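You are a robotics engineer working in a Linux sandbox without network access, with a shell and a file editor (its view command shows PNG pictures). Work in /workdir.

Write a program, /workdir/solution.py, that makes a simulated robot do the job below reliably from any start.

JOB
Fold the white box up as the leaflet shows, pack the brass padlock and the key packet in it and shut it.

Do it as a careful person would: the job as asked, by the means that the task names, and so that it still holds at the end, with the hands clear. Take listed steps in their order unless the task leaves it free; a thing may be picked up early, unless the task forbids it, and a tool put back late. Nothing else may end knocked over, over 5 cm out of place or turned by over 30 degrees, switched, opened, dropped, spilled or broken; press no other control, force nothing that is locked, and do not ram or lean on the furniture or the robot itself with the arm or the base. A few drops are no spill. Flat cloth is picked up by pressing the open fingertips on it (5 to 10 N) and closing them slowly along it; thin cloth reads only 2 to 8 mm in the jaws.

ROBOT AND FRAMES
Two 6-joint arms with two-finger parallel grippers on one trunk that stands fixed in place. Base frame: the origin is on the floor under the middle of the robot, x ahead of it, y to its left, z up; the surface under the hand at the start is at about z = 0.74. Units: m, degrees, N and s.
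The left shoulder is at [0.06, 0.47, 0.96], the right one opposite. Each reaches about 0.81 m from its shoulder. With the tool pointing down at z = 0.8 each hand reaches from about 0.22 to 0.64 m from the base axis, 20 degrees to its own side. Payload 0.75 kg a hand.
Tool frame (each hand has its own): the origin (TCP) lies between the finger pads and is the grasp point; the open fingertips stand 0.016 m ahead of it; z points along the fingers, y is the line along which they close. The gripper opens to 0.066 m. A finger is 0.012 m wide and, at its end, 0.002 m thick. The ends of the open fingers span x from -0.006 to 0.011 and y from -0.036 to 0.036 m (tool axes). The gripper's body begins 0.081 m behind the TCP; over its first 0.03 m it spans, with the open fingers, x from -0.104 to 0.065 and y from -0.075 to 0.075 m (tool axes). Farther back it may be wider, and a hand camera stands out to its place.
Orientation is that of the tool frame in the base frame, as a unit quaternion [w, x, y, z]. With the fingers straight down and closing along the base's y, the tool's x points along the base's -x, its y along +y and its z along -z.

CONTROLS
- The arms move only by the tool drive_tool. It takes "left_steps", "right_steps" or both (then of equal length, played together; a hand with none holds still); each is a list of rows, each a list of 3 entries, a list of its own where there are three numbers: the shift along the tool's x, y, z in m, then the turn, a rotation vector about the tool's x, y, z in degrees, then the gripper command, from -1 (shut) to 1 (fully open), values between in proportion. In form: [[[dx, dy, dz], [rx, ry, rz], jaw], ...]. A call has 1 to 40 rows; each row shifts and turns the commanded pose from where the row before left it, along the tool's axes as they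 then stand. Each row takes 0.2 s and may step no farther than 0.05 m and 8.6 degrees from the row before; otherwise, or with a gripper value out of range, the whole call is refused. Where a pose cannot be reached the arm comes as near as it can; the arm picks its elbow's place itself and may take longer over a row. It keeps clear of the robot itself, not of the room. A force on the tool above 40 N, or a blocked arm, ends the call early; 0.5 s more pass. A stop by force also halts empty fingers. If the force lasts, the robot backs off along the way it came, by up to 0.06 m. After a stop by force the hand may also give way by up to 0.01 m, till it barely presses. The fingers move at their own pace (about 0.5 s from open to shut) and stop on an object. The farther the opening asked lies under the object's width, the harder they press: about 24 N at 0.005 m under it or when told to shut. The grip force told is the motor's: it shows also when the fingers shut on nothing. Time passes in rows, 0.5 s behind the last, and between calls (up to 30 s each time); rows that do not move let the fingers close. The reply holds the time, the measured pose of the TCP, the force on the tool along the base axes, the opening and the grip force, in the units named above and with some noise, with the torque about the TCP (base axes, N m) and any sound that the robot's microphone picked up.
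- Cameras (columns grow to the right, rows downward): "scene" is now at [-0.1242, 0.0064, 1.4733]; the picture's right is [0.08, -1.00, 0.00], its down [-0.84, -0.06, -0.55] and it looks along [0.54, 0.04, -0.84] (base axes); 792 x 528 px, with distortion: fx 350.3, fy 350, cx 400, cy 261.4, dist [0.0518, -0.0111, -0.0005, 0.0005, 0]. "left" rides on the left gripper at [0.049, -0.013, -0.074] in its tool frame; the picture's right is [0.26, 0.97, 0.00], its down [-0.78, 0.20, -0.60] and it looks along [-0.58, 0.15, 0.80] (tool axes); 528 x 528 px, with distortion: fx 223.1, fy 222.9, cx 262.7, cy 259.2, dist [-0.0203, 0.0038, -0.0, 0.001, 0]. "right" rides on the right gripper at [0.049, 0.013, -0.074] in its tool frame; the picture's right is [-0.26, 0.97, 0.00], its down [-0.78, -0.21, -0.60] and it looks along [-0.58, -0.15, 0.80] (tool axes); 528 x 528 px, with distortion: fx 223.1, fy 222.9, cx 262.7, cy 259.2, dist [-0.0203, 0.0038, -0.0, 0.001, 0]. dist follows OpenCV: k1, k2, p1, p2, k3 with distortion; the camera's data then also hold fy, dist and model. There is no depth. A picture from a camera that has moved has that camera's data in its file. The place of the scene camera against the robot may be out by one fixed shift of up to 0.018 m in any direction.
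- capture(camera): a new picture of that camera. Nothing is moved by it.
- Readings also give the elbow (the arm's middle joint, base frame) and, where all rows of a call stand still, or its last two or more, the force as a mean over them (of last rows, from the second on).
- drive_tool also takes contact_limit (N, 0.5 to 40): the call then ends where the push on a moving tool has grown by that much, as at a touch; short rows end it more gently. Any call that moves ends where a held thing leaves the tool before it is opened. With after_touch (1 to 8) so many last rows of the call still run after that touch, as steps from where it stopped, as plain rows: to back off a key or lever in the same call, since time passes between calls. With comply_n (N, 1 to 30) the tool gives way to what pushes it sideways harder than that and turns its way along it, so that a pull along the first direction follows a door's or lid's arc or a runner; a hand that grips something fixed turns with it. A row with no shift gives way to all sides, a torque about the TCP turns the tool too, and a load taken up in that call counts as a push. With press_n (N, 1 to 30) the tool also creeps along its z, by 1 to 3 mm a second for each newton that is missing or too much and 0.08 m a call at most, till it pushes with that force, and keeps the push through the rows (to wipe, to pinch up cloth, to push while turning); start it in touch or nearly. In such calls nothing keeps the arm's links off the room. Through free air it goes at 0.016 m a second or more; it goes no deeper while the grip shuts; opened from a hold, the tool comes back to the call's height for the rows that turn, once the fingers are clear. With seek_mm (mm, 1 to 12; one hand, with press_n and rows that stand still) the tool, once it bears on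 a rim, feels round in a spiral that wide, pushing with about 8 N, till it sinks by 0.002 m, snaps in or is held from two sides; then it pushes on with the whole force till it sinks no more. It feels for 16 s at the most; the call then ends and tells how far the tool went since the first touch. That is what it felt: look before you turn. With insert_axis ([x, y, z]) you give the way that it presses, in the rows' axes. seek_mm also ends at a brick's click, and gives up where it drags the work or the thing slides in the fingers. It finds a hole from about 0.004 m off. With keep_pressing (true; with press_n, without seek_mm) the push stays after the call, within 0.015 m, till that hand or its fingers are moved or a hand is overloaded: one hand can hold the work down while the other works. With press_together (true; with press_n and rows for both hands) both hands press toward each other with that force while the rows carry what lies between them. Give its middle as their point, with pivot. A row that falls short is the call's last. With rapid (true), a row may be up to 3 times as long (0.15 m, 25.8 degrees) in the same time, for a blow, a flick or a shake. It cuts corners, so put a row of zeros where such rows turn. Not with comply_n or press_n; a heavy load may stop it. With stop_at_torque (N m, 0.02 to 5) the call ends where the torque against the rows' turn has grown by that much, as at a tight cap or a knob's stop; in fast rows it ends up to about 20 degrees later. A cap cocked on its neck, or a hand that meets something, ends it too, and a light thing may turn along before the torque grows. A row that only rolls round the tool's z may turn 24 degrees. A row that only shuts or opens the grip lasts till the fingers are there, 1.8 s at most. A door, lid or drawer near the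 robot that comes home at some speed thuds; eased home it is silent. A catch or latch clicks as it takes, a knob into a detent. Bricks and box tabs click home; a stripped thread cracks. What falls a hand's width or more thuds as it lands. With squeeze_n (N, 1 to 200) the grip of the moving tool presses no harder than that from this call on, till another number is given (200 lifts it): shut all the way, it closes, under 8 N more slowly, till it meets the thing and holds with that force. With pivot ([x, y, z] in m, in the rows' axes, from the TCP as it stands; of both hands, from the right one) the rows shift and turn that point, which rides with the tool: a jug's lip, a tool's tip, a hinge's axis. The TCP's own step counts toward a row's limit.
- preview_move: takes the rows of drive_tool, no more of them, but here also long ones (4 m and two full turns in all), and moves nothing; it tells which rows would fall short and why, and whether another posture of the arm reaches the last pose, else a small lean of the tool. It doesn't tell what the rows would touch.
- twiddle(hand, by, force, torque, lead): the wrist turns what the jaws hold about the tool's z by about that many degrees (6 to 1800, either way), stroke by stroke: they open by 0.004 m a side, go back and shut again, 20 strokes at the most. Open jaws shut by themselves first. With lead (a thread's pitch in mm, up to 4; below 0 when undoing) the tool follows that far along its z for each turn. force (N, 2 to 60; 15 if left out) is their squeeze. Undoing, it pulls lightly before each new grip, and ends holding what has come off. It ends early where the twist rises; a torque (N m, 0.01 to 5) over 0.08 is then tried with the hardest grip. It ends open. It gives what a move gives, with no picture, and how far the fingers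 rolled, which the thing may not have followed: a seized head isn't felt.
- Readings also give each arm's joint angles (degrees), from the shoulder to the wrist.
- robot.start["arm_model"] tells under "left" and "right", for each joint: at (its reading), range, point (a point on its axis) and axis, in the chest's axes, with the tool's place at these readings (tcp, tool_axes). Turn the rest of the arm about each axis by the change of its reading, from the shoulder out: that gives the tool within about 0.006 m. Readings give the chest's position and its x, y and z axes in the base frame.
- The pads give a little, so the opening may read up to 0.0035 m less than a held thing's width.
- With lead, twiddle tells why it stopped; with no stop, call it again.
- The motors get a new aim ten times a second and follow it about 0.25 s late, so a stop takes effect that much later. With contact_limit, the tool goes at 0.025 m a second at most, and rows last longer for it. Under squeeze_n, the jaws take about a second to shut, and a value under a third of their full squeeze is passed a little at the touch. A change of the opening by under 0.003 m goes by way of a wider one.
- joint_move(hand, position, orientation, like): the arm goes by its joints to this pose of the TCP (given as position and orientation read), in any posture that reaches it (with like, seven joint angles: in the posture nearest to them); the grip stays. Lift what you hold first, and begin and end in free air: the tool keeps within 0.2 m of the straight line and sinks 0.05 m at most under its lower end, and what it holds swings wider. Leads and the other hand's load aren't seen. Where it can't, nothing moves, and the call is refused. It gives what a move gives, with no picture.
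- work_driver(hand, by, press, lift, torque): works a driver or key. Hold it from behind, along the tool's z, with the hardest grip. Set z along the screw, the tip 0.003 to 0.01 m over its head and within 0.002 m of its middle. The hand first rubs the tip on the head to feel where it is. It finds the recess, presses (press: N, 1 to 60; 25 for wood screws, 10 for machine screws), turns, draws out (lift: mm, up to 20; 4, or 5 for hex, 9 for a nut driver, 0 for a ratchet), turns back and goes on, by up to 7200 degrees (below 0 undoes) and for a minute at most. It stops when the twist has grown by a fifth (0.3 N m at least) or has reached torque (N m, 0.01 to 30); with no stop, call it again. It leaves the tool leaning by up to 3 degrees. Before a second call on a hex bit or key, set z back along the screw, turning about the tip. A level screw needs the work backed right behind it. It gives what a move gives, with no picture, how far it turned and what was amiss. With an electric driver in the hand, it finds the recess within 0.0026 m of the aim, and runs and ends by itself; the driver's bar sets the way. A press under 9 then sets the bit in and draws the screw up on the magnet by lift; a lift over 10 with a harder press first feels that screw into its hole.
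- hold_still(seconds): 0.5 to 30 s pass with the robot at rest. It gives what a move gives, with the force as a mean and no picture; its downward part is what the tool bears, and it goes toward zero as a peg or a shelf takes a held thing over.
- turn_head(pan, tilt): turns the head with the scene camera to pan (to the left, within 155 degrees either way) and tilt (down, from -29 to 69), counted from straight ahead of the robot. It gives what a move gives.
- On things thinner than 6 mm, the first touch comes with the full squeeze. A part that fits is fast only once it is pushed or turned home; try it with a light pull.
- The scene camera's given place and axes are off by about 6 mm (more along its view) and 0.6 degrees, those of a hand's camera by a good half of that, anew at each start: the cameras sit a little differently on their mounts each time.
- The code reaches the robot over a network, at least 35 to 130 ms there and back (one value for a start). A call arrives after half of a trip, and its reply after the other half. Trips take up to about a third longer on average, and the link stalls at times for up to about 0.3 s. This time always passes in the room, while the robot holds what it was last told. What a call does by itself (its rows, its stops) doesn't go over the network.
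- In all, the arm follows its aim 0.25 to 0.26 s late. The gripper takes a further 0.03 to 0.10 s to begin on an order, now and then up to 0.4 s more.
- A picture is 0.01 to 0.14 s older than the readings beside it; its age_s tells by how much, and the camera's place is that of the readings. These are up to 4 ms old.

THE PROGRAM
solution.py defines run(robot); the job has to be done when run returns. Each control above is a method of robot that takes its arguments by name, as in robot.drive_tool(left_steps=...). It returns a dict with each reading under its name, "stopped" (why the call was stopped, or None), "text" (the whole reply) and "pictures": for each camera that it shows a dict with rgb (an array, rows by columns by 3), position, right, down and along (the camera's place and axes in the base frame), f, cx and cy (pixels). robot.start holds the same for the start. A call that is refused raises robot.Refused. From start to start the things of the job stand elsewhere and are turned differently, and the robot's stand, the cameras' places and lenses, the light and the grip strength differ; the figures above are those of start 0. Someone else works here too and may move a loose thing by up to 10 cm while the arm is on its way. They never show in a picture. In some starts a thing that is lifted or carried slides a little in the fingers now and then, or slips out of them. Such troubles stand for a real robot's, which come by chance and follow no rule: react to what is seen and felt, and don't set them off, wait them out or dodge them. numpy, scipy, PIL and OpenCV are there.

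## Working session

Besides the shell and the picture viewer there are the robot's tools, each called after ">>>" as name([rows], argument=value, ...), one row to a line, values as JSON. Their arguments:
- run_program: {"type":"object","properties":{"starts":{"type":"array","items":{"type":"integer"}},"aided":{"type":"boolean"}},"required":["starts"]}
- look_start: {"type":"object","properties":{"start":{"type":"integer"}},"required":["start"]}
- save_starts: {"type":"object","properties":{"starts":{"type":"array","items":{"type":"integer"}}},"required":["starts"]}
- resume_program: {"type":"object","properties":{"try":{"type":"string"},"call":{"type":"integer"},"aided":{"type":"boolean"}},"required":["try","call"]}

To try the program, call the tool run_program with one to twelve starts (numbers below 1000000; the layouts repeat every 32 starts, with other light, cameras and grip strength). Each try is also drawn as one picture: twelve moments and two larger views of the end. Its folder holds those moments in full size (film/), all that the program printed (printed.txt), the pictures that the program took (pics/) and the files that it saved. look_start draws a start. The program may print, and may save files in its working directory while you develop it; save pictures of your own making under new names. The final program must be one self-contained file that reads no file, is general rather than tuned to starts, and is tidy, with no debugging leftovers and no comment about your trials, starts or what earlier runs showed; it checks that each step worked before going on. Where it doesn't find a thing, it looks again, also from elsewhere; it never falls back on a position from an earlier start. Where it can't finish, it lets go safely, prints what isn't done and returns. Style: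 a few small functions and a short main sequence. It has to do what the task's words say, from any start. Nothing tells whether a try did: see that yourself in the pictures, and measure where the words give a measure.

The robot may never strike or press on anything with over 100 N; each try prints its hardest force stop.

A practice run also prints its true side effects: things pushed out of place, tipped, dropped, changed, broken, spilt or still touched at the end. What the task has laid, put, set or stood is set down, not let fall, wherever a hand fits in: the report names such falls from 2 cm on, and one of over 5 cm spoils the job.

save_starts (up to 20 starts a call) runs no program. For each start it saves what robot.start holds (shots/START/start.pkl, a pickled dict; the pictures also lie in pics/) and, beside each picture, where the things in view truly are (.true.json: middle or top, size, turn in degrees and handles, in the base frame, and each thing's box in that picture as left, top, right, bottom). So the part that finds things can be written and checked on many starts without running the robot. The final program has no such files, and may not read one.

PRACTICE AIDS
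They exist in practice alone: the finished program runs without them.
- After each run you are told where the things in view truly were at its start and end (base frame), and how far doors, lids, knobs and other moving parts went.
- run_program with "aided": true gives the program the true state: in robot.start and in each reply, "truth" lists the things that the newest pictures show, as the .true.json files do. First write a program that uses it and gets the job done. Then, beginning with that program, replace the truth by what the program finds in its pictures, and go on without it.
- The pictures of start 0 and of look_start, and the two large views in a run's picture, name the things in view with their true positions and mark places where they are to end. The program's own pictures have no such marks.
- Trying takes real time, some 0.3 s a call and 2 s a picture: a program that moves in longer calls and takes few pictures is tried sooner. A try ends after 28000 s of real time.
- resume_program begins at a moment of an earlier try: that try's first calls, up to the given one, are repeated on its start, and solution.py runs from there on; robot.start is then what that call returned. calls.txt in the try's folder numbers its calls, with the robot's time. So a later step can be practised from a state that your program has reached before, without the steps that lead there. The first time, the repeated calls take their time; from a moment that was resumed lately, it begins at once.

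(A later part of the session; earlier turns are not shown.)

```bash
cd /workdir && cat dev/ops.py
```

```text
# ---------------------------------------------------------------- moving about

def easiest(arm, options, way=lambda option: option, rims=None, others=None, upright=0.3):
    """The option whose way (a list of poses) strains the arm least and, where that is little, leans and turns least."""
    def cost(option):
        poses = way(option)
        return (max(strain(arm, poses[::max(1, len(poses) // 4)] + poses[-1:], rims, others), 0.5)
                + upright * np.arccos(min(1, -poses[0].R[2, 2])) + np.linalg.norm(turn_between(arm.pose.R, poses[0].R)) / 3000)
    best = min(options, key=cost)
    PLAN.append('%s%.2f' % (arm.name[0], strain(arm, way(best), rims, others)) + ('' if strain.parts.max() < 0.9 else str(strain.parts.round(1))))  #dbg
    return best


def turning_place(arm, pose):
    """The pose taken toward the hand's own side, as far as its wrist lets it."""
    def free(each):
        q = arm.joints(each)
        return q[4] > 12 and abs(q[5]) < 166
    by = arm.outward * np.clip(0.14 - pose.tip @ arm.outward, 0, 0.1) + X * (np.clip(pose.tip[0], 0.33, 0.41) - pose.tip[0])
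    return [pose, *itertools.takewhile(free, (pose.shifted(by * share) for share in np.linspace(0, 1, 11)))][-1]


def travel(*moves, clear=0.1):
    """Take each (arm, pose) there through free air. A hand that has to turn does so on its own side."""
    plans = {}
    for arm, goal in moves:
        arm.load = np.zeros(3)
        here, there = (pose.shifted(Z * max(0, TABLE + clear - pose.tip[2]), push=(0, 0, 0)) for pose in (arm.pose, goal))
        turns = np.linalg.norm(turn_between(here.R, there.R)) > 30
        away, back = (turning_place(arm, pose) if turns else pose for pose in (here, there))
        plans[arm] = arm.line([here, away], step=0.035) + arm.swing(back) + arm.line([there], step=0.035)
    drive(plans)
    for arm, _ in moves:
        if arm.adrift or np.linalg.norm(arm.measured().tip - arm.pose.tip) > 0.006:
            log('  rehome', arm.adrift, state(arm))  #dbg
            arm.home(arm.pose)
    if any(np.linalg.norm(arm.pose.tip - goal.tip) > 0.001 for arm, goal in moves):
        drive({arm: arm.line([goal], step=0.025) for arm, goal in moves})


def regain(arms):
    """After a stop: set down what is held, take the hands out of the work, the one that pins it last, and fix where they are told to be."""
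    for arm in arms:
        if arm.grip > 10 and arm.opening > 0.025:
            with contextlib.suppress(Trouble):
                drive({arm: arm.plain([Z * (TABLE + 0.005 - arm.measured().tip[2]) / 10] * 10, 0)}, contact_limit=15)
    for arm in sorted(arms, key=lambda arm: -arm.opening):
        for _ in range(3):
            with contextlib.suppress(Trouble):
                drive({arm: arm.back_off()}, squeeze_n=200)
                break
    for arm in arms:
        with contextlib.suppress(Trouble):
            arm.read(arm.robot.hold_still(seconds=0.5))
            arm.home(arm.measured().but(push=(0, 0, 0), bite=0))


def leaning(lean, toward, jaws):
    """Tool axes with the fingers down, the hand leaning toward a bearing, and the jaws closing along another."""
    return rot(rot(Z, toward) @ Y, lean) @ frame(-Z, rot(Z, jaws) @ X)


def from_shoulder(arm, place, leans, turn=90):
    """Tool axes for a hand that leans toward its shoulder, or a little aside of it."""
    to = SHOULDER[arm.name] - place
    return [leaning(lean, toward, toward + jaws) for lean in leans
            for toward in atand(to[1], to[0]) + np.array([-40, -20, 0, 20, 40]) for jaws in range(0, 360, turn)]


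def drag(arms, box, goal, force):
    """Press the fingertips on the middle of the blank and draw it toward the goal. It follows most of the way."""
    by = goal.centre - box.centre
    by *= min(1.2, 0.12 / np.linalg.norm(by))
    place = box(0, 50, 3) - by * 0.15
    arm = arms[int(place[1] + by[1] / 2 < 0)]
    ways = ([Pose(place + by * t, R, 0.03) for t in (0, 1)] for R in from_shoulder(arm, place, (15, 30, 45)))
    here, there = easiest(arm, ways, rims=box.rims(), upright=0.8)
    travel((arm, here.shifted(Z * 0.012)), (arm.other, aside(arm.other)))
    arm.go(here, here.but(push=-force * Z), there.but(push=force * (0.35 * unit(by) - Z)), there, there.shifted(Z * 0.02), step=0.01)


def wall_grip(box, side, along, flip, lean):
    """A pose with the open jaws round a standing side."""
    out = box.x * side
    return Pose(box(87 * side, along, 28), rot(out, lean) @ frame(-Z, out * flip), 0.046)


def gripped(pose):
    return pose.but(gap=CARD, bite=0.01)


def slide(arms, box, goal):
    """Take a standing side and slide the box to the goal."""
    ways = [[wall_grip(b, side, along, flip, lean) for b in (box, goal)] for side in box.standing()
            for along in (-30, 0, 30) for flip in (1, -1) for lean in range(-40, 41, 10)]
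    rims = np.vstack([box.rims(), goal.rims()])
    arm, (here, there) = min(((arm, easiest(arm, ways, rims=rims)) for arm in arms), key=lambda pair: strain(*pair, rims))
    travel((arm, here), (arm.other, aside(arm.other)))
    arm.go(*[gripped(here)] * 3, gripped(there), step=0.012, turn=3, squeeze_n=200)
    arm.go(there, there, there.shifted(Z * 0.06))


def aside(arm):
    """The hand as it stands, but out of the other's way."""
    return arm.pose.shifted(arm.outward * max(0, 0.27 - arm.pose.tip @ arm.outward))


# ---------------------------------------------------------------- folding

def pinning(arm, places, rims, way):
    """A pose with the shut fingertips on one of these places, clear of the other hand's way. Where room is tight, more are tried."""
    others, taken = way[::3] + way[-1:], balls(*way[:4])
    for finer in (1, 2):
        pins = [Pose(place, R, push=(-8, 0, -22)) for place in places for R in from_shoulder(arm, place, range(25, 46, 10 // finer), 90 // finer)]
        pin = easiest(arm, [pin for pin in pins if apart(balls(pin), taken) > 0.027] or pins, lambda pose: [pose], rims, others, 0.1)
        if strain(arm, [pin], rims, others) < 0.85:
            break
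    return pin.but(push=(0, 0, 0))


def hold_down(arm, pin, start):
    """One hand pins the card while the other comes to its start."""
    travel((arm, pin.shifted(Z * 0.012)), (arm.other, start))
    arm.go(pin, pin.but(push=-18 * Z), step=0.006)


@contextlib.contextmanager
def held_flat(arm, box, pin, start):
    """The same for a flap that has to lie on the table. A raised lid is pressed flat, which tips the tray, and is let up again after."""
    if not box.raised():
        hold_down(arm, pin, start)
        yield
        return
    arc, waiting = [pin.but(tip=box.swung(pin.tip, a)) for a in np.linspace(0, box.lid_slope() + 12, 6)], arm.other.pose
    travel((arm, arc[-1]))
    arm.go(*arc[::-1], pin.but(push=-18 * Z), step=0.01)
    show('flat', arm)  #dbg
    travel((arm.other, start))
    yield
    travel((arm.other, waiting))
    arm.go(*arc, step=0.01)


def braced(arm, poses, step=0.01, most=22):
    """One hand goes through these poses while the other, which pins the card, leans against its push."""
    plans = {arm: [], arm.other: []}
    down = min(most, 28 - np.linalg.norm(arm.other.force) - arm.other.pose.push[2])
    for pose in poses:
        plans[arm] += arm.line([pose], step)
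        pin = arm.other.pose.but(push=[*pose.push[:2] * -0.5, -down])
        plans[arm.other] += arm.other.line([pin] * (len(plans[arm]) - len(plans[arm.other])))
    drive(plans)


class Across:
    """Poses with the jaws across a crease. Places are in mm and pushes in N, as (outward, upward) from the crease."""

    def __init__(self, place, out, flip, lean):
        self.place, self.out, self.flip, self.plane = place, out, flip, np.column_stack([out, Z])
        self.axis, self.R = np.cross(out, Z), rot(out, lean) @ frame(-Z, -out * flip)

    def __call__(self, tip, roll=-6, push=(0, 0), gap=66):
        """The pose of the outer fingertip."""
        return Pose(self.place + self.plane @ tip * MM, rot(self.axis, roll) @ self.R, gap * MM, -self.flip, 0, self.plane @ push)

    def inner(self, tip, roll=-42, push=(0, 0), gap=0):
        """The pose of the inner fingertip."""
        return self(tip, roll, push, gap).but(finger=self.flip)

    def moved(self, by):
        other = copy.copy(self)
        other.place = self.place + by
        return other

    def tip(self, arm):
        return (arm.measured().tip - self.place) @ self.plane / MM

    def nudge(self, length, force):
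        """Down on the table beside a flap, and against its edge."""
        return [self((length + 10, 14)), self((length + 10, -1.5)), self((length + 9, -1.5), push=(0, -4)),
                self((length, -1.5), push=(-4, -4)), self((length, -1.5), push=(-force, -4))]

    def sweep(self, lengths, width, angles, force=7):
        """The finger's pad lifts a flap by its edge, slips under it and takes it over with its tip.

        Of a double crease the outer one gives way while the pad overhangs, and the inner one after that."""
        poses = []
        for a in angles:
            roll = np.interp(a, (32, 46, 76, 86), (-6, 12, 12, -10)) if len(lengths) > 1 else -6
            slipped, link = np.interp(a, (35, 80), (0, 11)), np.interp(a, (0, 32, 82, 180), (0, 16, 16, 114))
            edge = sum(lengths[:-1]) * heading(link) + lengths[-1] * heading(a) + 1.5 * heading(a - 90)
            bending = width * np.interp(a / len(lengths), (0, 13, 150), (0, 0.95, 1.2)) / (sum(lengths) - slipped)
            push = bending * heading(a + 90) - np.interp(a, (45, 80), (force, 1)) * heading(a)
            poses.append(self(edge - slipped * heading(max(a, 90 + roll)), roll, push))
        return poses


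def acrosses(places, out, leans=range(-40, 41, 10)):
    return [Across(place, out, flip, lean) for place in places for flip in (1, -1) for lean in leans]


def beside(at, pin):
    """The same way across a crease, nearly in line with the pin."""
    return at.moved(at.axis * 0.85 * ((pin - at.place) @ at.axis))


def start_flap(arm, at, lengths, width, first):
    """A slow stroke, aimed at the pin, leaves a flat flap's edge a little off the table, so that the next gets a sure hold."""
    length = sum(lengths)
    for force in (13, 15, 16):
        aimed = beside(at, arm.other.pose.tip)
        braced(arm, aimed.nudge(length, 7))
        BRIEF.append('F%.0f' % np.linalg.norm(arm.force))  #dbg
        force = min(force, 7 + 0.7 * max(0, 35 - np.linalg.norm(arm.force)))
        braced(arm, aimed.nudge(length, force)[-1:])
        BRIEF.append('>%.0f@%.0f' % (np.linalg.norm(arm.force), force))  #dbg
        off = at.out * np.clip(aimed.tip(arm)[0] + 1 - length, -8, 5) * MM
        at, aimed = at.moved(off), aimed.moved(off)
        braced(arm, aimed.sweep(lengths, width, np.arange(2, first + 0.1, len(lengths)), force))
        BRIEF.append('off %.0f 1st(%.0f %s)' % (off @ at.out / MM, np.linalg.norm(aimed.tip(arm)) - length, moved()))  #dbg
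        braced(arm, aimed.sweep(lengths, width, [first], 2) + aimed.nudge(length, 0)[:1] + at.nudge(length, width / 18)
               + at.sweep(lengths, width, np.linspace(6, first + 6, 6), width / 18))
        BRIEF.append('2nd(%.0f %s)' % (np.linalg.norm(at.tip(arm)) - length, moved()))  #dbg
        if np.linalg.norm(at.tip(arm)) > length - 9:
            return at
        braced(arm, at.sweep(lengths, width, [first], 0))
    raise Trouble('a flap would not lift')


def fold_over(arm, at, lengths, width, angles, extra, seconds):
    """Sweep a flap through these angles, press it down with so much extra force, hold it, and ease it back."""
    poses, top = at.sweep(lengths, width, angles), angles[-1]
    braced(arm, poses)
    BRIEF.append('%s %s' % (moved(), at.tip(arm).round()))  #dbg
    for push in np.arange(5, extra + 1, 3):
        if np.linalg.norm(arm.force) < 32 and atand(*at.tip(arm)[::-1]) < top + 2:
            arm.go(poses[-1].but(push=poses[-1].push - Z * push))
    for _ in range(2 * (top > 150)):
        arm.stiffen()
        arm.go(poses[-1])
    arm.robot.hold_still(seconds=seconds)
    arm.load = np.zeros(3)
    BRIEF.append('held %s %s F%s' % (moved(), at.tip(arm).round(), arm.force.round()))  #dbg
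    back = [pose.but(push=(0, 0, 0)) for pose in at.sweep(lengths, width, top * np.array([0.92, 0.8, 0.7, 0.58]))]
    braced(arm, back + [back[-1].shifted(at.out * 0.015 + Z * 0.02)], 0.02)


def crease(arm, box, bend, places, out, lengths, width, top, pins, extra=0, seconds=4):
    """While the other hand pins the blank, fold a flap from its present bend up to the top one, from where it springs back."""
    def way(at):
        down = at.nudge(sum(lengths), 0)[:2]
        return beside(at, pins[0]).nudge(sum(lengths), 0)[:2] + down + at.sweep(lengths, width, np.linspace(20, top, 5))
    first, rims = 12 + 13 * len(lengths), box.tipped().rims()
    at = easiest(arm, acrosses(places, out), way, rims, [Pose(pins[0], leaning(40, 90 * arm.other.outward[1], 0))])
    pin = pinning(arm.other, pins, rims, way(at) + [way(at)[-1].shifted(-out * 0.03)])
    with held_flat(arm.other, box, pin, way(at)[0 if bend < 12 else 2]):
        if bend < 12:
            at = start_flap(arm, at, lengths, width, first)
        fold_over(arm, at, lengths, width, np.arange(top, first + 9 if bend < 12 else min(bend, 22) - 12, -8)[::-1], extra, seconds)


def raise_side(arms, box, side):
    """The right hand does this, unless the side's edge points well to the left."""
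    arm = arms[int(box.x[1] * side < 0.25)]
    own = np.sign(box.y @ arm.outward)
    crease(arm, box, box.bends['side', side], [box(86.5 * side, y * own, 1.5) for y in (35, 50)], box.x * side, [53], 137, 148,
           [box(-20 * side, -y * own, 3) for y in (15, 25)], 23, 10)


def crease_wing(arm, box, side):
    crease(arm, box, box.bends['wing', side], [box(82 * side, 224, 1.5)], box.x * side, [44.6], 119, 160,
           [box(-25 * side, y, 3) for y in (178, 184)])


def ease_flap(arm, box):
    crease(arm, box, box.bends['flap'], [box(0, 257.5, 1.5)], box.y, [44.1], 155, 54, [box(0, y, 3) for y in (140, 155)], 0, 1)


def fold_ear(arm, box, side, end):
    """While the other hand holds the side, one finger takes its ear round, and the jaws pinch it."""
    def way(flip, lean):
        R = rot(box.x, -lean * end) @ frame(-Z, -box.x * side * flip)
        return [Pose(box((86.5 - u) * side, (68.3 + v) * end, 36), R, g * MM, flip) for u, v, g in (
            (-36 - 20 * splayed, 30, 0), (-8, 36, 0), (14, 36, 24), (32, 22, 52), (38, 0, 52), (36, -18, 52), (25 + gap / 2, -32, 52), (gap - 1.5, -32, gap))]
    gap, splayed = 17.5 if box.bends['ear', side, end] < 70 else 15, box.bends['ear', side, end] < -28
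    grips = [wall_grip(box, side, -12 * end, flip, lean * end * side) for flip in (1, -1) for lean in (25, 30, 35, 40)]
    poses = easiest(arm, (way(flip, lean) for flip in (1, -1) for lean in (20, 25, 30, 35)), others=grips[2:3])
    grip = easiest(arm.other, grips, lambda grip: [grip], others=poses)
    travel((arm.other, grip), (arm, poses[0]))
    arm.other.go(*[gripped(grip)] * 3, squeeze_n=200)
    arm.go(*poses[1:-1], step=0.012)
    arm.go(poses[-1])
    arm.robot.hold_still(seconds=3)
    show('pinched', arm)  #dbg
    arm.go(*poses[-2:-6:-1], step=0.015)
    arm.other.go(grip, grip)


def sliding(arm, poses):
    """A braced move in which card slides between the jaws, so that it goes on where it is taken for a lost hold."""
    for way in (poses, poses[-1:], poses[-1:]):
        with contextlib.suppress(Slipped):
            return braced(arm, way, 0.01, 16)


def rolling(at, bend):
    """From this bend on, a finger stands the front wall up and lays the inner wall over the ears, between the jaws."""
    if bend < 20:
        poses = [at.inner((128, 14)), at.inner((122, 3)), at.inner((104, 3), push=(-3, 0))]
        poses += [at.inner(far * heading(a), -42, 1.8 * heading(a + 90) - pull * heading(a), gap) for a, far, pull, gap in (
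            (15, 102, 3, 0), (30, 98, 2, 0), (50, 94, 1, 0), (70, 91, 0, 0), (88, 89, 0, 20), (106, 88, 0, 44))]
        poses += [at.inner((0, 53) + far * heading(a), roll, 4 * heading(a + 90), gap) for a, far, roll, gap in ((135, 40, -38, 56), (152, 43, -30, 52))]
    elif bend <= 80:
        poses = [at(far * heading(bend - 14), -45) for far in (80, 42)]
        poses += [at(44 * heading(a), -45, 4 * heading(a + 90)) for a in np.linspace(bend, 88, 4)] + [at((1.5, 45), -32, (-5, -2), 56)]
    else:
        return [at((u, z), 0, gap=gap) for u, z, gap in ((8, 70, 50), (8, 50, 50), (4, 32, 45))]
    return poses + [at((1.5, z), roll, push, gap) for z, roll, push, gap in ((44, -22, (-5, -2), 47), (42, -11, (-4, -3), 43), (39, -3, (-3, -4), 43))]


def tucking(at):
    """The inner fingertip follows the inner wall's end down as the jaws shut; higher up, the pad would catch that edge."""
    return [at((1.5, z), 0, (-3, -push), gap).about(0).but(bite=bite * MM) for z, gap, push, bite in (
        (28, 43, 6, 0), (19, 38, 7, 0), (11, 33, 7, 0), (11, 33, 7, 0), (11, 33, 7, 0), (11, 22, 4, 4), (11, 10, 2, 10))]


def retucking(at, z):
    """Where the tabs jam on the floor, the jaws take the inner wall lower down and the hand helps them with a pull."""
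    return [at((1.5, z), 0, push, gap).about(0).but(bite=bite * MM) for push, gap, bite in (
        *[((0, 0), 30, 0)] * 3, ((3, 1), 20, 6), *[((7, 3), 10, 10)] * 4, *[((0, 0), 10, 10)] * 2)]


def on_wall(box):
    """Poses in which the shut fingertips lie across the front wall's top, at its near end."""
    near = -np.sign(box.x[0])
    return [Pose(box(60 * near, -60, 57), rot(box.x, -back) @ rot(box.y, lean * near) @ frame(-Z, box.x * flip))
            for lean in (25, 30, 35) for back in (5, 15, 25) for flip in (1, -1)]


def seat_tabs(arm, box):
    """The jaws, which squeeze the inner wall against the ears, slide it down while the other hand presses its top: the tabs go home."""
    tight, other = arm.pose.but(push=(0, 0, 0)), arm.other
    box = box.moved([*box.y[:2] * ((arm.measured().tip - box(0, -68)) @ box.y) / MM, 0])
    top = easiest(other, on_wall(box), lambda pose: [pose.but(push=-24 * Z)], others=[tight], upright=0.1)
    travel((other, top.shifted(Z * 0.015)))
    other.go(top, top.but(push=-3 * Z), step=0.006)
    pushes = np.repeat([8, 15, 20, 24], 4)
    with contextlib.suppress(Slipped):
        drive({arm: arm.line([tight.shifted(-Z * 0.003, push=-push * Z) for push in pushes]),
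               other: other.line([top.but(push=-push * Z) for push in pushes])})
    show('slid', arm, ['F', 'T', 'I']); show('', other, ['F', 'T', 'I'])  #dbg
    free = tight.but(gap=0.024, bite=0)
    drive({arm: arm.line([tight] * 2 + [free] * 8), other: other.line([top.but(push=-22 * Z)] * 10)})
    show('pressed', other, ['F', 'T', 'I'])  #dbg
    drive({arm: arm.line([free.shifted(Z * 0.06 + X * 0.025)]), other: other.line([top.but(push=-5 * Z)])})
    other.go(top, top.shifted(Z * 0.03 - X * 0.01))


def roll_front(arm, box):
    """Stand the front wall up and lock it, from wherever it has got to, while the other hand pins the floor."""
    bend, pins = box.bends['front'], [box(0, y, 3) for y in (35, 50)]
    at = easiest(arm, acrosses([box(15 * np.sign(box.x[0]), -71.6, 1.5)], -box.y, (-10, 0, 10)), lambda at: rolling(at, bend) + tucking(at),
                 others=on_wall(box)[-1:])
    poses = rolling(at, bend) + tucking(at)
    if bend < 20:
        crease(arm, box, 0, [box(0, -124.7, 1.5)], -box.y, [6.8, 51.1], 170, 64, pins, 0, 0.5)
        travel((arm, poses[0]))
    else:
        hold_down(arm.other, pinning(arm.other, pins, box.rims(), poses), poses[0])
    show('creased', arm)  #dbg
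    braced(arm, poses[:max(1, len(poses) - 11)], 0.01, 16)
    show('over', arm)  #dbg
    for way in (poses[-11:] + poses[-1:] * 4, retucking(at, 8), retucking(at, 6)):
        sliding(arm, way)
        show('tight', arm, ['F', 'T', 'I'])  #dbg
        if arm.opening < 0.012:
            return seat_tabs(arm, box)
    raise Trouble('the inner wall did not go down')


def on_flap(at, crease, slope, along=23, off=1.5, push=(0, 0)):
    """A pose with the open jaws round the lid's flap, which stands at this slope."""
    return at(crease + along * heading(slope) + off * heading(slope - 90), max(slope, 48) - 90, push, 30)


def taking(at, box):
    """Where the flap's crease is, and the poses in which the jaws come in along the flap and shut on it."""
    back, lid, flap = np.cumsum([box.bends[name] for name in ('back', 'lid', 'flap')])
    end = 52.8 * heading(back) + 133.1 * heading(lid)
    hold = on_flap(at, end, max(flap, 48))
    return end, [on_flap(at, end, flap, 58, 16), on_flap(at, end, flap, 28, 8), hold] + [gripped(hold)] * 3


def leaving(at, crease, slope):
    return [on_flap(at, crease, slope, along, 12) for along in (23, 23, 70)]


def raising(at, box):
    """The jaws take the lid by its flap and swing it up, so taut that the back wall's crease is the one to give. Then they ease it back."""
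    swing = [on_flap(at, 185.9 * heading(a), max(a + 5, 48), push=heading(a + 90) + 5 * heading(a)) for a in np.linspace(box.lid_slope() + 3, 80, 9)]
    eased = [on_flap(at, 185.9 * heading(a), a + 12) for a in (66, 52, 38)]
    return taking(at, box)[1] + [*map(gripped, swing)], [*map(gripped, eased)] + leaving(at, 185.9 * heading(38), 55)


def raise_lid(arm, box):
    """While the other hand pins the floor, stand the back wall up with the lid."""
    at = easiest(arm, acrosses([box(0, 71.6, 1.5)], box.y, range(-30, 31, 10)), lambda at: raising(at, box)[0])
    (up, down), rims = raising(at, box), np.vstack([box.rims(), box.bent({'back': 85, 'lid': 5}).rims()])
    hold_down(arm.other, pinning(arm.other, [box(0, y, 3) for y in (0, 10)], rims, up), up[0])
    braced(arm, up[1:6], 0.01, 16)
    show('took', arm)  #dbg
    braced(arm, up[6:], 0.015, 16)
    show('up', arm)  #dbg
    arm.robot.hold_still(seconds=2)
    braced(arm, down, 0.02, 16)


def bending(at, box):
    """The jaws take the flap and turn it about its crease, which the table bears through the lid. Then they ease it back."""
    (end, take), lid = taking(at, box), box.bends['back'] + box.bends['lid']
    over, back = ([gripped(on_flap(at, end, lid + a)) for a in bends] for bends in (np.linspace(box.bends['flap'] + 10, 117, 8), (98, 80, 62)))
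    return take + over, back + leaving(at, end, lid + 62)


def bend_flap(arm, box):
    at = easiest(arm, acrosses([box(0, 71.6, 1.5)], box.y, range(-30, 31, 10)), lambda at: bending(at, box)[0], box.rims())
    over, back = bending(at, box)
    travel((arm, over[0]), (arm.other, aside(arm.other)))
    arm.go(*over[1:6], step=0.01, squeeze_n=200)
    show('took', arm)  #dbg
    arm.go(*over[6:], over[-1])
    show('bent', arm)  #dbg
    arm.go(*back)


def right_tray(arm, box):
    """The shut fingers come down across the front wall of a tray that has stayed tipped."""
    def way(at):
        return [at.inner(152.7 * heading(20.3 + a) - (158, 5)) for a in np.linspace(box.bends['floor'] + 8, 4, 5)]
    poses = easiest(arm, map(way, acrosses([box(0, -71.6, 1.5)], -box.y, range(-30, 31, 10))))
    travel((arm, poses[0]), clear=0.15)
    arm.go(*poses, poses[-1].shifted(Z * 0.03), step=0.008)


def lifting(at, start):
    """The shut fingers come in under the lid's end, which stands at this angle, and take it up with the back wall."""
    poses = [at.inner(186 * heading(start) + (u, -14)) for u in (50, 0)]
    poses += [at.inner(186 * heading(a) - (4, 14), push=heading(a + 90)) for a in np.linspace(start + 3, 62, 6)]
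    return poses + [at.inner(far * heading(a), push=1.4 * heading(a + 90)) for a, far in ((76, 158), (92, 148))]


def closing(at, box):
    """One finger brings the lid over; the other then backs the back wall while the hand rolls the lid down.

    A lid that has been over before stands upright on a leaning back wall, and the open jaws come at both from behind."""
    if box.lid_slope() < 60:
        poses = lifting(at, box.lid_slope() - 8) + [at.inner((0, 52.8) + far * heading(a), -42, 190 / far * heading(a + 90), gap)
                                                    for a, far, gap in ((110, 75, 20), (127, 60, 55), (138, 55, 66), (146, 54, 66))]
    else:
        poses = [at((u, z), -46, (-push, 0), 64) for u, z, push in ((115, 32, 0), (80, 32, 1), (40, 34, 3), (15, 37, 4), (2, 39, 4))]
    return poses + [at((1.5, 37), roll, push, 64) for roll, push in ((-41, (-2, -2)), (-35, (-4, -8)), (-28, (-4, -11)), (-23, (-2, -5)))]


def pushing(at):
    """The shut fingers hold the front wall down, come in over it against the flap, and follow that down.

    The flap's edge hardly slides on them, so they take it near their tips."""
    return [at.inner((-5, 66), -52), at.inner((-5, 54), -52), at.inner((-5, 54), -52, (0, -16)), at.inner((45, 66), -52)] + [
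        at.inner((u, z), -26, (-push, 0)) for u, z, push in ((45, 85, 0), (12, 85, 3), (0, 85, 4), (-11, 84, 4), (-12, 61, 4))]


def shut_lid(arm, box):
    """One hand brings the lid over and backs the box, while the other pushes the flap in behind the front wall."""
    front = arm.other
    *over, backed, lower, tucked, down = easiest(arm, (closing(at, box) for at in acrosses([box(0, 71.6, 1.5)], box.y, (-20, -10, 0, 10))))
    above, touch, hold, clear, *push = easiest(front, map(pushing, acrosses([box(0, -71.6, 1.5)], -box.y, (-20, -10, 0, 10, 20))), others=[backed, down])
    travel((arm, over[0]), (front, above))
    front.go(touch, hold, step=0.006)
    arm.go(*over[1:], step=0.015, turn=3)
    show('over', arm)  #dbg
    arm.go(backed, turn=3)
    show('backed', arm)  #dbg
    front.go(touch, above, clear, *push[:2], step=0.01)
    drive({arm: arm.line([backed.but(push=backed.push - 2 * box.y)]), front: front.line(push[2:-1], 0.005)})
    show('pushed', front)  #dbg
    drive({arm: arm.line([lower, tucked, tucked], turn=2), front: front.line(push[-1:], 0.0035)})
    for _ in range(3):
        show('tucked', arm)  #dbg
        if arm.measured().tip[2] - tucked.tip[2] > 0.002:
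            arm.stiffen(most=8)
            arm.go(tucked, tucked)
    if arm.measured().tip[2] - tucked.tip[2] > 0.007:
        raise Trouble('the flap would not go in')
    front.go(push[-1].shifted(-box.y * 0.024, push=(0, 0, 0)), clear, step=0.008)
    show('away', arm)  #dbg
    arm.load = np.zeros(3)
    arm.go(down, turn=2)
    show('down', arm)  #dbg
    press_lid(front, box, 0)
    arm.go(*(down.shifted(Z * up + box.y * out, push=(0, 0, 0)) for up, out in ((0.01, 0.008), (0.07, 0.02))))


def press_lid(arm, box, deeper):
    """The shut fingertips press the lid's end down level with the front wall, or so many mm deeper, and let the creases settle."""
    pose = easiest(arm, (at.inner((-24, 55 - deeper), -22) for at in acrosses([box(0, -71.6, 1.5)], -box.y, (-10, 0, 10))), lambda pose: [pose])
    travel((arm, pose.shifted(Z * 0.035)))
    arm.go(pose, *[pose.but(push=-2 * Z)] * 2, step=0.006)
    arm.robot.hold_still(seconds=5)
    show('pressed', arm)  #dbg
    arm.go(pose.shifted(Z * 0.005), pose.shifted(Z * 0.06), step=0.008)


# ---------------------------------------------------------------- carrying

def grasp(place, yaw, lean, tilt):
    """A pose with the open jaws round a thing, closing along a bearing."""
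    jaw = rot(Z, yaw) @ X
    return Pose(place + Z * (0.004 + 0.03 * abs(sind(tilt))), rot(np.cross(Z, jaw), tilt) @ rot(jaw, lean) @ frame(-Z, jaw), OPEN)


def plan_carry(arm, place, yaw, goal, goal_yaws, rims):
    """Where to take hold of a thing and where to let go. It is taken squarely where that is in reach."""
    for skews, tilts in (((0,), (0,)), ((-15, 0, 15), (-10, 0, 10))):
        way = easiest(arm, ([grasp(place, yaw + flip + skew, lean, tilt), grasp(goal, goal_yaw, lean, tilt)] for skew in skews for tilt in tilts
                            for flip in (0, 180) for lean in range(-45, 46, 9) for goal_yaw in goal_yaws), rims=rims)
        if strain(arm, way, rims) < 0.9:
            break
    return way


def rake(arm, place):
    """Draw a thing that is too far for the jaws toward the shoulder, with the fingertips behind it."""
    to = (SHOULDER[arm.name] - place) * (1, 1, 0)
    bearing, pull = atand(to[1], to[0]), min(0.13, np.linalg.norm(to) - 0.57)
    here, there = easiest(arm, ([Pose(place + unit(to) * far + Z * 0.008, leaning(each, bearing, bearing + jaws), 0.024)
                                 for far, each in ((-0.034, lean), (pull, 18))] for lean in (30, 35, 40, 45, 50, 54) for jaws in (90, 270)))
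    travel((arm, there.shifted(Z * 0.05)))
    arm.go(here.shifted(Z * 0.04), here, there, there.shifted(Z * 0.03 - unit(to) * 0.008), step=0.012)


def carry(arm, here, there, high):
    """Take hold of a thing, carry it so high over the table, and set it down."""
    def holding(pose):
        return pose.but(gap=0.04, bite=0.04)
    arm.go(here)
    log('  here', state(arm))  #dbg
    arm.stiffen(most=8)
    arm.go(here, *[holding(here)] * 3, squeeze_n=200)
    arm.load = np.zeros(3)
    log('  grip', state(arm))  #dbg
    if not 0.027 < arm.opening < 0.05:
        raise Trouble('the jaws did not get the thing')
    arm.go(*(holding(pose.shifted(Z * high)) for pose in (here, there)), holding(there))
    free = there.but(gap=arm.opening + 0.014)
    arm.go(free, free, free.shifted(Z * 0.07))
```

```bash
cd /workdir && grep -A150 -m1 "^front" runs/102_start121/log.txt | cut -c1-220
```

```text
front
  F15 >17@13 off -0 1st(-19 -) 2nd(-0 T=20 I=15) T=5 I=-0 [19. 40.] held - [19. 40.] F[-9. 12.  2.]
  creased t403 box 390 -23 178  - l e[1 0 2] r[0 0 0] F[-7  3  5] g0.0/25
  over t409 box 391 -23 178  T=12 l e[-6 -4 -1] r[0 0 0] F[-7  7  3] g56.0/0
  tight  F=0.0 T=12.3 I=0.2 l e[-6 -6 -1] r[-1  0 -1] F[ 13 -16  -6] g0.0/26
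  slid t424 box 391 -25 177  F=0.1 T=12.3 I=0.2 l e[-4  1 -7] r[ 0  0 -1] F[-1 -1 20] g0.0/26
    F=0.1 T=12.3 I=0.2 r e[ -6  -5 -11] r[-1  1  0] F[-1 -1 20] g0.0/26
  pressed  F=0.1 T=12.3 I=0.2 r e[ -5  -5 -11] r[-1  1  0] F[ 0  4 17] g0.0/25
look#232 0.90 t434 box 391 -25 177  d[-1  0] 0.7 lf=89(+4) T=12(-1) I=0(+5) 
look#236 0.88 t438 box 391 -25 177  d[-1  0] 0.6  
front
  F18 >21@13 off -3 1st(-10 F=6.3 T=36.6 I=13.2) 2nd(-10 F=9) F15 >8@15 off -8 1st(-19 F=23) 2nd(-12 F=20 T=38) F15 >6@16 off -8 1st(-21 R=88 F=31 T=37 I=11) 2nd(-13 F=28)
  TROUBLE roll_front a flap would not lift t486 box 392 -23 178  F=24.1 T=27.4 I=7.3
look#264 0.89 t499 box 386 -26 177  d[-2 -1] 0.5 R=85(+0) rb=85(+8) lb=87(+6) F=10(+1) T=17(-4) 
look#268 0.86 t503 box 386 -26 177  d[-1 -1] 0.4 rb=85(+7) lb=87(+6) T=17(-16) I=2(+15) 
front
  F7 >12@13 off -8 1st(-17 F=26.0 T=30.5 I=8.3) 2nd(-12 F=23.9 T=33.8 I=10.0) F11 >11@15 off -8 1st(-20 F=30) 2nd(-12 F=27) F11 >11@16 off -8 1st(-21 F=36) 2nd(-13 F=34 T=36)
  TROUBLE roll_front a flap would not lift t551 box 386 -25 178  F=29.2 T=26.9 I=6.9
look#296 0.88 t564 box 377 -32 178  d[-1 -2] 0.0 rb=84(+7) lb=86(+6) F=13(-0) 
look#300 0.85 t568 box 377 -32 178  d[-1 -1] 0.1 rb=84(+6) lb=86(+6) 
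  rehome False l e[-4 -5  0] r[0 0 0] F[10 -5 -4] g66.2/0
look#309 0.86 t581 box 392 -30 179  d[-1 -1] 0.8 R=90(-1) rb=84(+6) lb=86(+5) 
front
  F7 >7@13 off -8 1st(-17 F=28.9 T=27.5 I=6.9) 2nd(-13 F=26.1 T=31.8 I=9.0) F12 >10@15 off -8 1st(-20 F=33) 2nd(-13 F=31 T=34) F13 >9@16 off -8 1st(-21 R=87 F=38) 2nd(-14 -)
  TROUBLE roll_front a flap would not lift t627 box 393 -28 180  F=31.0 T=26.5 I=6.9
look#337 0.88 t640 box 383 -36 180  d[-1 -1] 0.3 R=87(-0) rb=84(+6) lb=83(+8) l0.87
look#341 0.86 t644 box 383 -36 180  d[-1  0] 0.3 rb=84(+6) lb=83(+8) 
look#349 0.85 t656 box 390 -28 179  d[-1  0] 0.4 R=90(-1) rb=84(+5) lb=83(+8) 
front
  F11 >12@13 off -8 1st(-17 F=28.7 T=27.3 I=6.8) 2nd(-13 F=26.8 T=30.6 I=8.4) F12 >9@15 off -8 1st(-19 R=92 F=34) 2nd(-12 F=31 T=33) F10 >10@16 off -8 1st(-20 R=86 F=38) 2nd(-13 -)
  TROUBLE roll_front a flap would not lift t702 box 390 -25 180  F=29.8 T=26.2 I=6.5
look#377 0.89 t715 box 380 -33 180  d[-1 -1] 0.2 R=86(+0) lb=82(+8) 
look#381 0.87 t720 box 380 -33 180  d[-1 -1] 0.2 lb=82(+8) 
look#389 0.87 t731 box 392 -28 180  d[-1 -1] 0.4 R=90(-0) lb=82(+8) 
front
  F9 >9@13 off -8 1st(-17 F=27.7 T=27.6 I=6.9) 2nd(-12 F=26 T=30) F11 >8@15 off -8 1st(-18 F=33) 2nd(-11 F=29.7 T=32.7 I=9.4) F11 >8@16 off -8 1st(-20 R=88 F=37) 2nd(-11 F=35 T=35)
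  TROUBLE roll_front a flap would not lift t777 box 392 -26 181  F=29.4 T=25.9 I=6.5
look#417 0.88 t790 box 383 -33 181  d[-2 -1] 0.0 R=87(-0) lb=81(+8) 
look#421 0.86 t795 box 383 -33 181  d[-1 -1] 0.0 lb=81(+8) 
FAILED the front wall's tabs would not click home t795 box 383 -33 181  R=87 L=88 rf=92 lf=88 rb=83 lb=81 F=15 T=17 I=2 
```

```bash
cd /workdir && for f in runs/10[012]_*/log.txt; do echo -n "$(basename $(dirname $f)) "; grep -A1 -m1 "^front" $f | tail -1 | cut -c1-170; done; grep -h "  tight" runs/10[012]_*/log.txt | sed 's/.*\] g/g/' | tr '\n' ' '
```

```text
100_start105   F17 >28@13 off 0 1st(-1 T=16 I=15) 2nd(-0 F=3) F=-0.1 T=32.7 I=19.4 [38. 41.] held - [38. 41.] F[-13.  21.   9.]
100_start107   F19 >24@13 off 1 1st(-1 T=17 I=16) 2nd(-3 T=26) T=41 [34. 42.] held - [34. 42.] F[-12.  18.   8.]
100_start108   F21 >22@13 off 1 1st(-0 F=1.7 T=15.1 I=14.8) 2nd(-2 T=21) F=-0 T=34 [38. 40.] held - [38. 40.] F[-13.  22.   8.]
100_start109   F20 >24@13 off 0 1st(-2 T=17 I=17) 2nd(-4 F=2 T=24) F=-0.0 T=39.4 I=20.3 [33. 41.] held - [33. 41.] F[-8. 16.  6.]
100_start110   F14 >19@13 off 0 1st(-1 T=18 I=17) 2nd(-3 F=2 T=24) F=-0.1 T=38.7 I=19.9 [34. 41.] held - [34. 41.] F[-10.  19.   8.]
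100_start111   F19 >27@13 off -1 1st(-1 T=17 I=17) 2nd(-4 T=28 I=21) T=39 [32. 42.] held - [32. 42.] F[-9. 17.  7.]
100_start70   F8 >26@13 off 1 1st(-2 T=17 I=16) 2nd(-2 F=4) F=-0.1 T=34.7 I=19.1 [36. 39.] held - [36. 39.] F[-10.  19.   7.]
100_start99   F17 >24@13 off 1 1st(-2 T=20 I=17) 2nd(-3 T=29) T=40 [34. 43.] held - [34. 43.] F[-11. -17.   6.]
101_start112   F16 >22@13 off 2 1st(-2 T=17 I=17) 2nd(-5 T=28 I=19) T=40 [32. 41.] held - [32. 41.] F[-10.  17.   7.]
101_start113   F14 >21@13 off 1 1st(-1 T=17 I=16) 2nd(-2 T=23) T=41 [34. 42.] held - [34. 42.] F[-11.  19.   8.]
101_start114   F18 >21@13 off 1 1st(-16 -) 2nd(1 F=4.9 T=16.4 I=14.7) F=0.1 T=3.2 I=-1.6 [21. 44.] held - [21. 44.] F[-8. 12.  3.]
101_start115   F20 >25@13 off 1 1st(-0 T=16 I=15) 2nd(-3 T=26 I=17) T=37 [36. 42.] held - [36. 42.] F[-13.  21.  10.]
101_start116   F19 >23@13 off 1 1st(-2 T=20 I=17) 2nd(-4 T=25) T=38 I=20 [34. 41.] held - [34. 41.] F[-12.  20.   8.]
101_start117   F16 >17@13 off 1 1st(-2 T=19 I=16) 2nd(-3 T=25) T=39 [35. 42.] held - [35. 42.] F[-11.  19.   8.]
101_start119   F18 >25@13 off 0 1st(-1 T=18 I=18) 2nd(-4 F=2 T=26) F=-0.1 T=40.3 I=19.8 [33. 39.] held - [33. 39.] F[-10.  18.   5.]
101_start134   F21 >20@13 off 1 1st(-2 T=19 I=18) 2nd(-4 F=4.0 T=24.0 I=20.5) F=1.6 T=38.2 I=22.3 [31. 41.] held T=40 [31. 41.] F[-9. 18.  6.]
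102_start106   F25 >20@13 off 1 1st(-2 T=17 I=17) 2nd(-4 T=24 I=18) T=38 [34. 39.] held - [34. 39.] F[-10. -16.   7.]
102_start120   F19 >21@13 off 0 1st(-1 T=20 I=18) 2nd(-3 F=2 T=25) F=-0.1 T=39.7 I=21.2 [32. 43.] held - [32. 43.] F[-9. 16.  6.]
102_start121   F15 >17@13 off -0 1st(-19 -) 2nd(-0 T=20 I=15) T=5 I=-0 [19. 40.] held - [19. 40.] F[-9. 12.  2.]
102_start122   F18 >26@13 off -0 1st(-1 T=18 I=17) 2nd(-2 T=20) T=35 I=21 [36. 41.] held - [36. 41.] F[-11.  21.   7.]
102_start124   F15 >24@13 off -1 1st(-2 T=18 I=18) 2nd(-3 T=23 I=21) T=35 I=25 [33. 41.] held - [33. 41.] F[-11.  17.   6.]
102_start127   F15 >18@13 off 0 1st(-0 F=1.8 T=15.0 I=14.7) 2nd(1 F=4 I=13) F=-0.1 T=28.0 I=19.2 [41. 39.] held - [41. 39.] F[-13.  23.   7.]
102_start65   F20 >20@13 off 0 1st(-2 T=20 I=18) 2nd(-3 F=2 T=24) F=-0.1 T=39.4 I=21.4 [31. 43.] held - [31. 43.] F[-10.  17.   4.]
102_start81   F16 >28@13 off 0 1st(-1 T=16 I=15) 2nd(0 F=4 I=13) F=-0.1 T=35.2 I=16.7 [37. 42.] held - [37. 42.] F[-12.  21.   8.]
g8.3/32 g8.3/24 g18.5/20 g8.5/19 g8.3/33 g16.2/22 g8.3/22 g8.1/33 g8.3/30 g20.6/16 g8.2/18 g12.0/28 g8.3/32 g8.5/19 g0.0/18 g17.4/18 g8.4/23 g8.8/15 g8.5/16 g8.2/32 g8.2/34 g8.6/21 g14.3/22 g8.1/23 g8.6/26 g18.4/28 g8.5/15 g0.0/26 g8.5/26 g8.3/29 g8.0/33 g8.1/33 g15.0/16 g8.3/22 
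```

```bash
cd /workdir && grep -A22 -m1 "^front" runs/102_start65/log.txt | cut -c1-220; cat dev/box.py
```

```text
front
  F20 >20@13 off 0 1st(-2 T=20 I=18) 2nd(-3 F=2 T=24) F=-0.1 T=39.4 I=21.4 [31. 43.] held - [31. 43.] F[-10.  17.   4.]
  creased t412 box 385 -30 180  T=17 I=8 l e[2 2 5] r[0 0 0] F[-7  4  5] g0.1/24
  over  F=82.4 T=39.1 I=18.7 l e[ 0 -3  7] r[-1  0  0] F[-5  7  6] g56.3/1
  ! 420.7 stopped in row 13 (left hand): the force on the tool passed its limit at 45 N (the readings are from after the
  TROUBLE roll_front the arms were stopped: stopped in row 13 (left hand): the force on the tool passed its lim t421 box 387 -31 180  rf=113 lf=113 F=91 T=76
look#245 0.90 t433 box 385 -31 180  d[0 0] -0.3 F=48(-10) T=38(+50) I=8(+84) 
look#249 0.85 t437 box 385 -31 180  d[ 0 -1] -0.1 T=38(+75) I=8(+77) 
front
  creased t445 box 385 -31 180  - l e[0 0 0] r[0 0 0] F[2 0 4] g66.2/0
  over  F=90 l e[-2  0  1] r[0 0 0] F[-10  12   6] g66.2/0
  tight t453 box 385 -30 180  F=90.0 T=69.5 I=110.6 l e[-2  2 -8] r[0 0 0] F[ 16 -19 -10] g8.1/33
  slid t466 box 385 -31 181 tilt1 F=90.0 T=76.0 I=104.4 l e[-4  1 -7] r[0 0 1] F[ 4 -9 22] g8.1/33
    F=90.0 T=76.0 I=104.4 r e[ 0 -2 -3] r[ 1  1 -1] F[ 2  3 23] g0.0/25
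  ! 469.1 heard: click, click
  pressed t469 box 386 -29 183  F=90.5 T=87.4 I=91.8 r e[-1 -3 -5] r[ 0  1 -1] F[ 2  3 20] g0.0/25
look#265 0.94 t476 box 386 -29 183  d[0 0] -0.5 lf=90(+1) F=90(-2) T=89(-1) I=90(+2) l0.86
look#273 0.94 t488 box 385 82 180  d[-1  0] -0.3  
ease_flap flap
  F14 >23@13 off 1 1st(-1 flap=22) 2nd(-3 flap=36) flap=53 [26. 31.] held - [26. 31.] F[-11. -14.   4.]
look#287 0.95 t518 box 381 88 179  d[0 0] 0.2 flap=26(-0) 
raise_lid back
  took t529 box 382 87 179  B=2 lid=3 flap=40 r e[0 8 5] r[1 0 0] F[5 6 3] g2.0/33


# ---------------------------------------------------------------- the box

CARD = 3 * MM


def mirrored(half):
    return half + [(-x, y) for x, y in reversed(half)]


# Each panel of the flat blank, in mm: the panel it hangs on, the way out across its crease, how far out that is, and its outline.
PANELS = {
    'floor': (None, (0, -1), -71.6, mirrored([(86.5, -71.6), (86.5, 71.6)])),
    'front': ('floor', (0, -1), 71.6, mirrored([(87, -124.7), (87, -71.6)])),
    'top': ('front', (0, -1), 124.7, mirrored([(85, -131.5), (85, -124.7)])),
    'inner': ('top', (0, -1), 131.5, mirrored([(30, -182.6), (31, -185.7), (64, -185.7), (65, -182.6), (82.5, -182.6), (84.6, -131.5)])),
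    'back': ('floor', (0, 1), 71.6, mirrored([(86.5, 71.6), (86.5, 124.4)])),
    'lid': ('back', (0, 1), 124.4, mirrored([(82, 124.4), (82, 257.5)])),
    'flap': ('lid', (0, 1), 257.5, mirrored([(77.5, 257.5), (65.5, 301.6)])),
}
for s in (1, -1):
    PANELS['side', s] = 'floor', (s, 0), 86.5, [(86.5 * s, -68.3), (139.5 * s, -68.3), (139.5 * s, 68.3), (86.5 * s, 68.3)]
    PANELS['wing', s] = 'lid', (s, 0), 82, [(x * s, y) for x, y in (
        (82, 131), (90, 132.5), (99, 138), (108, 148), (117, 161.5), (126.6, 180), (126.6, 232.7), (82, 250.4))]
    for e in (1, -1):
        PANELS['ear', s, e] = ('side', s), (0, e), 68.3, [(x * s, y * e) for x, y in (
            (89.5, 68.3), (137.6, 68.3), (137.6, 107.5), (128, 127.8), (89.5, 127.8))]


def draw_blank():
    """A map of the flat blank that tells the panel at each mm, and points along the panels' edges."""
    flat, rows = np.full((640, 640), 255, np.uint8), []
    for i, (*_, outline) in enumerate(PANELS.values()):
        corners = np.array(outline)
        cv2.fillPoly(flat, [np.int32((corners + 320) * 16)], i, shift=4)
        for a, b in zip(corners, np.roll(corners, -1, 0)):
            length = np.linalg.norm(b - a)
            out = (b - a)[::-1] * (1, -1) / length * np.sign(cv2.contourArea(np.float32(corners), True))
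            rows += [(i, *(a + (b - a) * (k + 0.5) / (length // 5)), 0, *out, 0) for k in range(int(length // 5))]
    rows = np.array(rows)
    beside = np.int32(rows[:, 1:3] + 1.6 * rows[:, 4:6] + 320.5)
    return flat, np.int32(rows[:, 0]), rows[:, 1:4] * MM, rows[:, 4:], flat[beside[:, 1], beside[:, 0]] < 255


FLAT, EDGE_PANEL, EDGE_POINT, EDGE_OUT, EDGE_CREASE = draw_blank()


class Box:
    """Where the blank lies and how far each crease is bent. Its x runs across it and its y toward the lid."""

    def __init__(self, centre, yaw, bends=None):
        self.centre, self.yaw, self.bends = np.array([centre[0], centre[1], TABLE]), yaw, {**dict.fromkeys(PANELS, 0), **(bends or {})}
        self.R = rot(Z, yaw)
        self.x, self.y = self.R[:, 0], self.R[:, 1]

    def __call__(self, x, y, z=0):
        """The place so many mm from the middle of the floor's underside."""
        return self.centre + self.R @ [x, y, z] * MM

    def moved(self, by):
        """The box shifted by mm along the base's x and y, and turned by degrees."""
        return Box(self.centre[:2] + np.array(by[:2]) * MM, self.yaw + by[2], self.bends)

    def bent(self, bends):
        return Box(self.centre, self.yaw, {**self.bends, **bends})

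    def distance(self, other):
        """How far the corners of the two floors lie apart, at the most."""
        return max(np.linalg.norm(self(*corner) - other(*corner)) for corner in PANELS['floor'][3])

    def standing(self):
        return [side for side in (1, -1) if self.bends['side', side] > 72]

    def lid_slope(self):
        """How high the lid's end stands, seen from the back wall's foot."""
        return self.bends['back'] + 0.7 * self.bends['lid']

    def raised(self):
        return bool(self.lid_slope() > 12)

    def tipped(self):
        """The box with a raised lid laid flat on the table, so that the tray stands on its back edge."""
        return self.bent({'floor': self.lid_slope() * self.raised()})

    def swung(self, places, degrees):
        """Places turned upward about the back wall's foot."""
        foot = self(0, 71.6, 1.5)
        return foot + (places - foot) @ rot(self.x, degrees).T

    def placed(self):
        """For each panel, the turn and shift that take the middle of its card from the flat blank to the base frame."""
        frames = {None: (self.R, self(0, 0, 1.5))}
        for name, (parent, out, far, _) in PANELS.items():
            R, t = frames[parent]
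            bend, crease = rot((out[1], -out[0], 0), self.bends[name]), np.array([*out, 0]) * far * MM
            frames[name] = R @ bend, t + R @ (crease - bend @ crease)
        return [frames[name] for name in PANELS]

    def panels(self):
        return [np.c_[outline, np.zeros(len(outline))] * MM @ R.T + t for (R, t), (*_, outline) in zip(self.placed(), PANELS.values())]

    def outlines(self, faces=0):
        """Points along the panels' edges, on their inner (1) or outer (-1) faces, and the ways out of and along the edges."""
        R, t = (np.array(part)[EDGE_PANEL] for part in zip(*self.placed()))
        points, outs, alongs = (np.einsum('nij,nj->ni', R, flat) for flat in (EDGE_POINT + np.outer(faces, Z) * CARD / 2, EDGE_OUT, np.cross(Z, EDGE_OUT)))
        return points + t, outs, alongs

    def rims(self):
        return self.outlines()[0][::3]

    def edges(self, eye):
        """Which face of each edge point an eye sees, and whether the point shows there against the table or as a cut edge."""
        R, t = (np.array(part) for part in zip(*self.placed()))
        eyes = np.einsum('pi,pij->pj', eye - t, R)
        faces = np.sign(eyes[EDGE_PANEL, 2])
        points, outs, _ = self.outlines(faces)

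        def met(points):
            """For each panel and point, how far along the line of sight the panel lies, as a share of the way to the point."""
            rays = (points - eye) @ R
            share = -eyes[:, 2:] / (rays[..., 2] + 1e-12)
            cells = np.int32(np.clip((eyes[:, None, :2] + share[..., None] * rays[..., :2]) / MM + 320.5, 0, 639))
            return np.where((FLAT[cells[..., 1], cells[..., 0]] == np.arange(len(R))[:, None]) & (share > 0), share, np.inf).min(0)
        sight = (eye - points) / np.linalg.norm(eye - points, axis=1)[:, None]
        facing, broad = (outs * sight).sum(1), np.abs((R[EDGE_PANEL, :, 2] * sight).sum(1))
        beyond = met(points + outs * 3 * MM / np.maximum(broad, 0.3)[:, None])
        fluted = (np.abs(EDGE_OUT[:, 0]) > 0.6) & ~EDGE_CREASE & (facing > 0.3) & (beyond > 1.01)
        return faces, (met(points) > 0.995) & (broad > 0.08) & (np.isinf(beyond) | fluted)
```

```bash
cd /workdir && cp -r dev keep/dev102 && grep -h "1st(" runs/10[012]_*/log.txt runs/09[89]_*/log.txt | grep -E "1st\(-(9|[12][0-9]) " | cut -c1-230 | grep -v "off -8" | head -30
```

```text
  F32 >32@9 off 5 1st(-21 -) 2nd(-13 -) F14 >24@15 off -6 1st(-1 rw=12) 2nd(-1 rw=18) rw=5 [-29.   9.] held - [-30.  11.] F[-8. -5.  4.]
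  F11 >17@13 off -0 1st(-18 flap=2) 2nd(-1 flap=33) flap=51 [28. 31.] held - [28. 31.] F[-8. 12.  3.]
  F18 >21@13 off 1 1st(-16 -) 2nd(1 F=4.9 T=16.4 I=14.7) F=0.1 T=3.2 I=-1.6 [21. 44.] held - [21. 44.] F[-8. 12.  3.]
  F15 >17@13 off -0 1st(-19 -) 2nd(-0 T=20 I=15) T=5 I=-0 [19. 40.] held - [19. 40.] F[-9. 12.  2.]
  F18 >25@13 off 0 1st(-20 -) 2nd(-2 flap=32) flap=52 [27. 32.] held flap=54 [27. 32.] F[-11. -14.   4.]
  F20 off 1 1st(-20 -) 2nd(-1 flap=27) flap=7 [13. 33.] held - [13. 33.] F[-8.  7.  2.]
```

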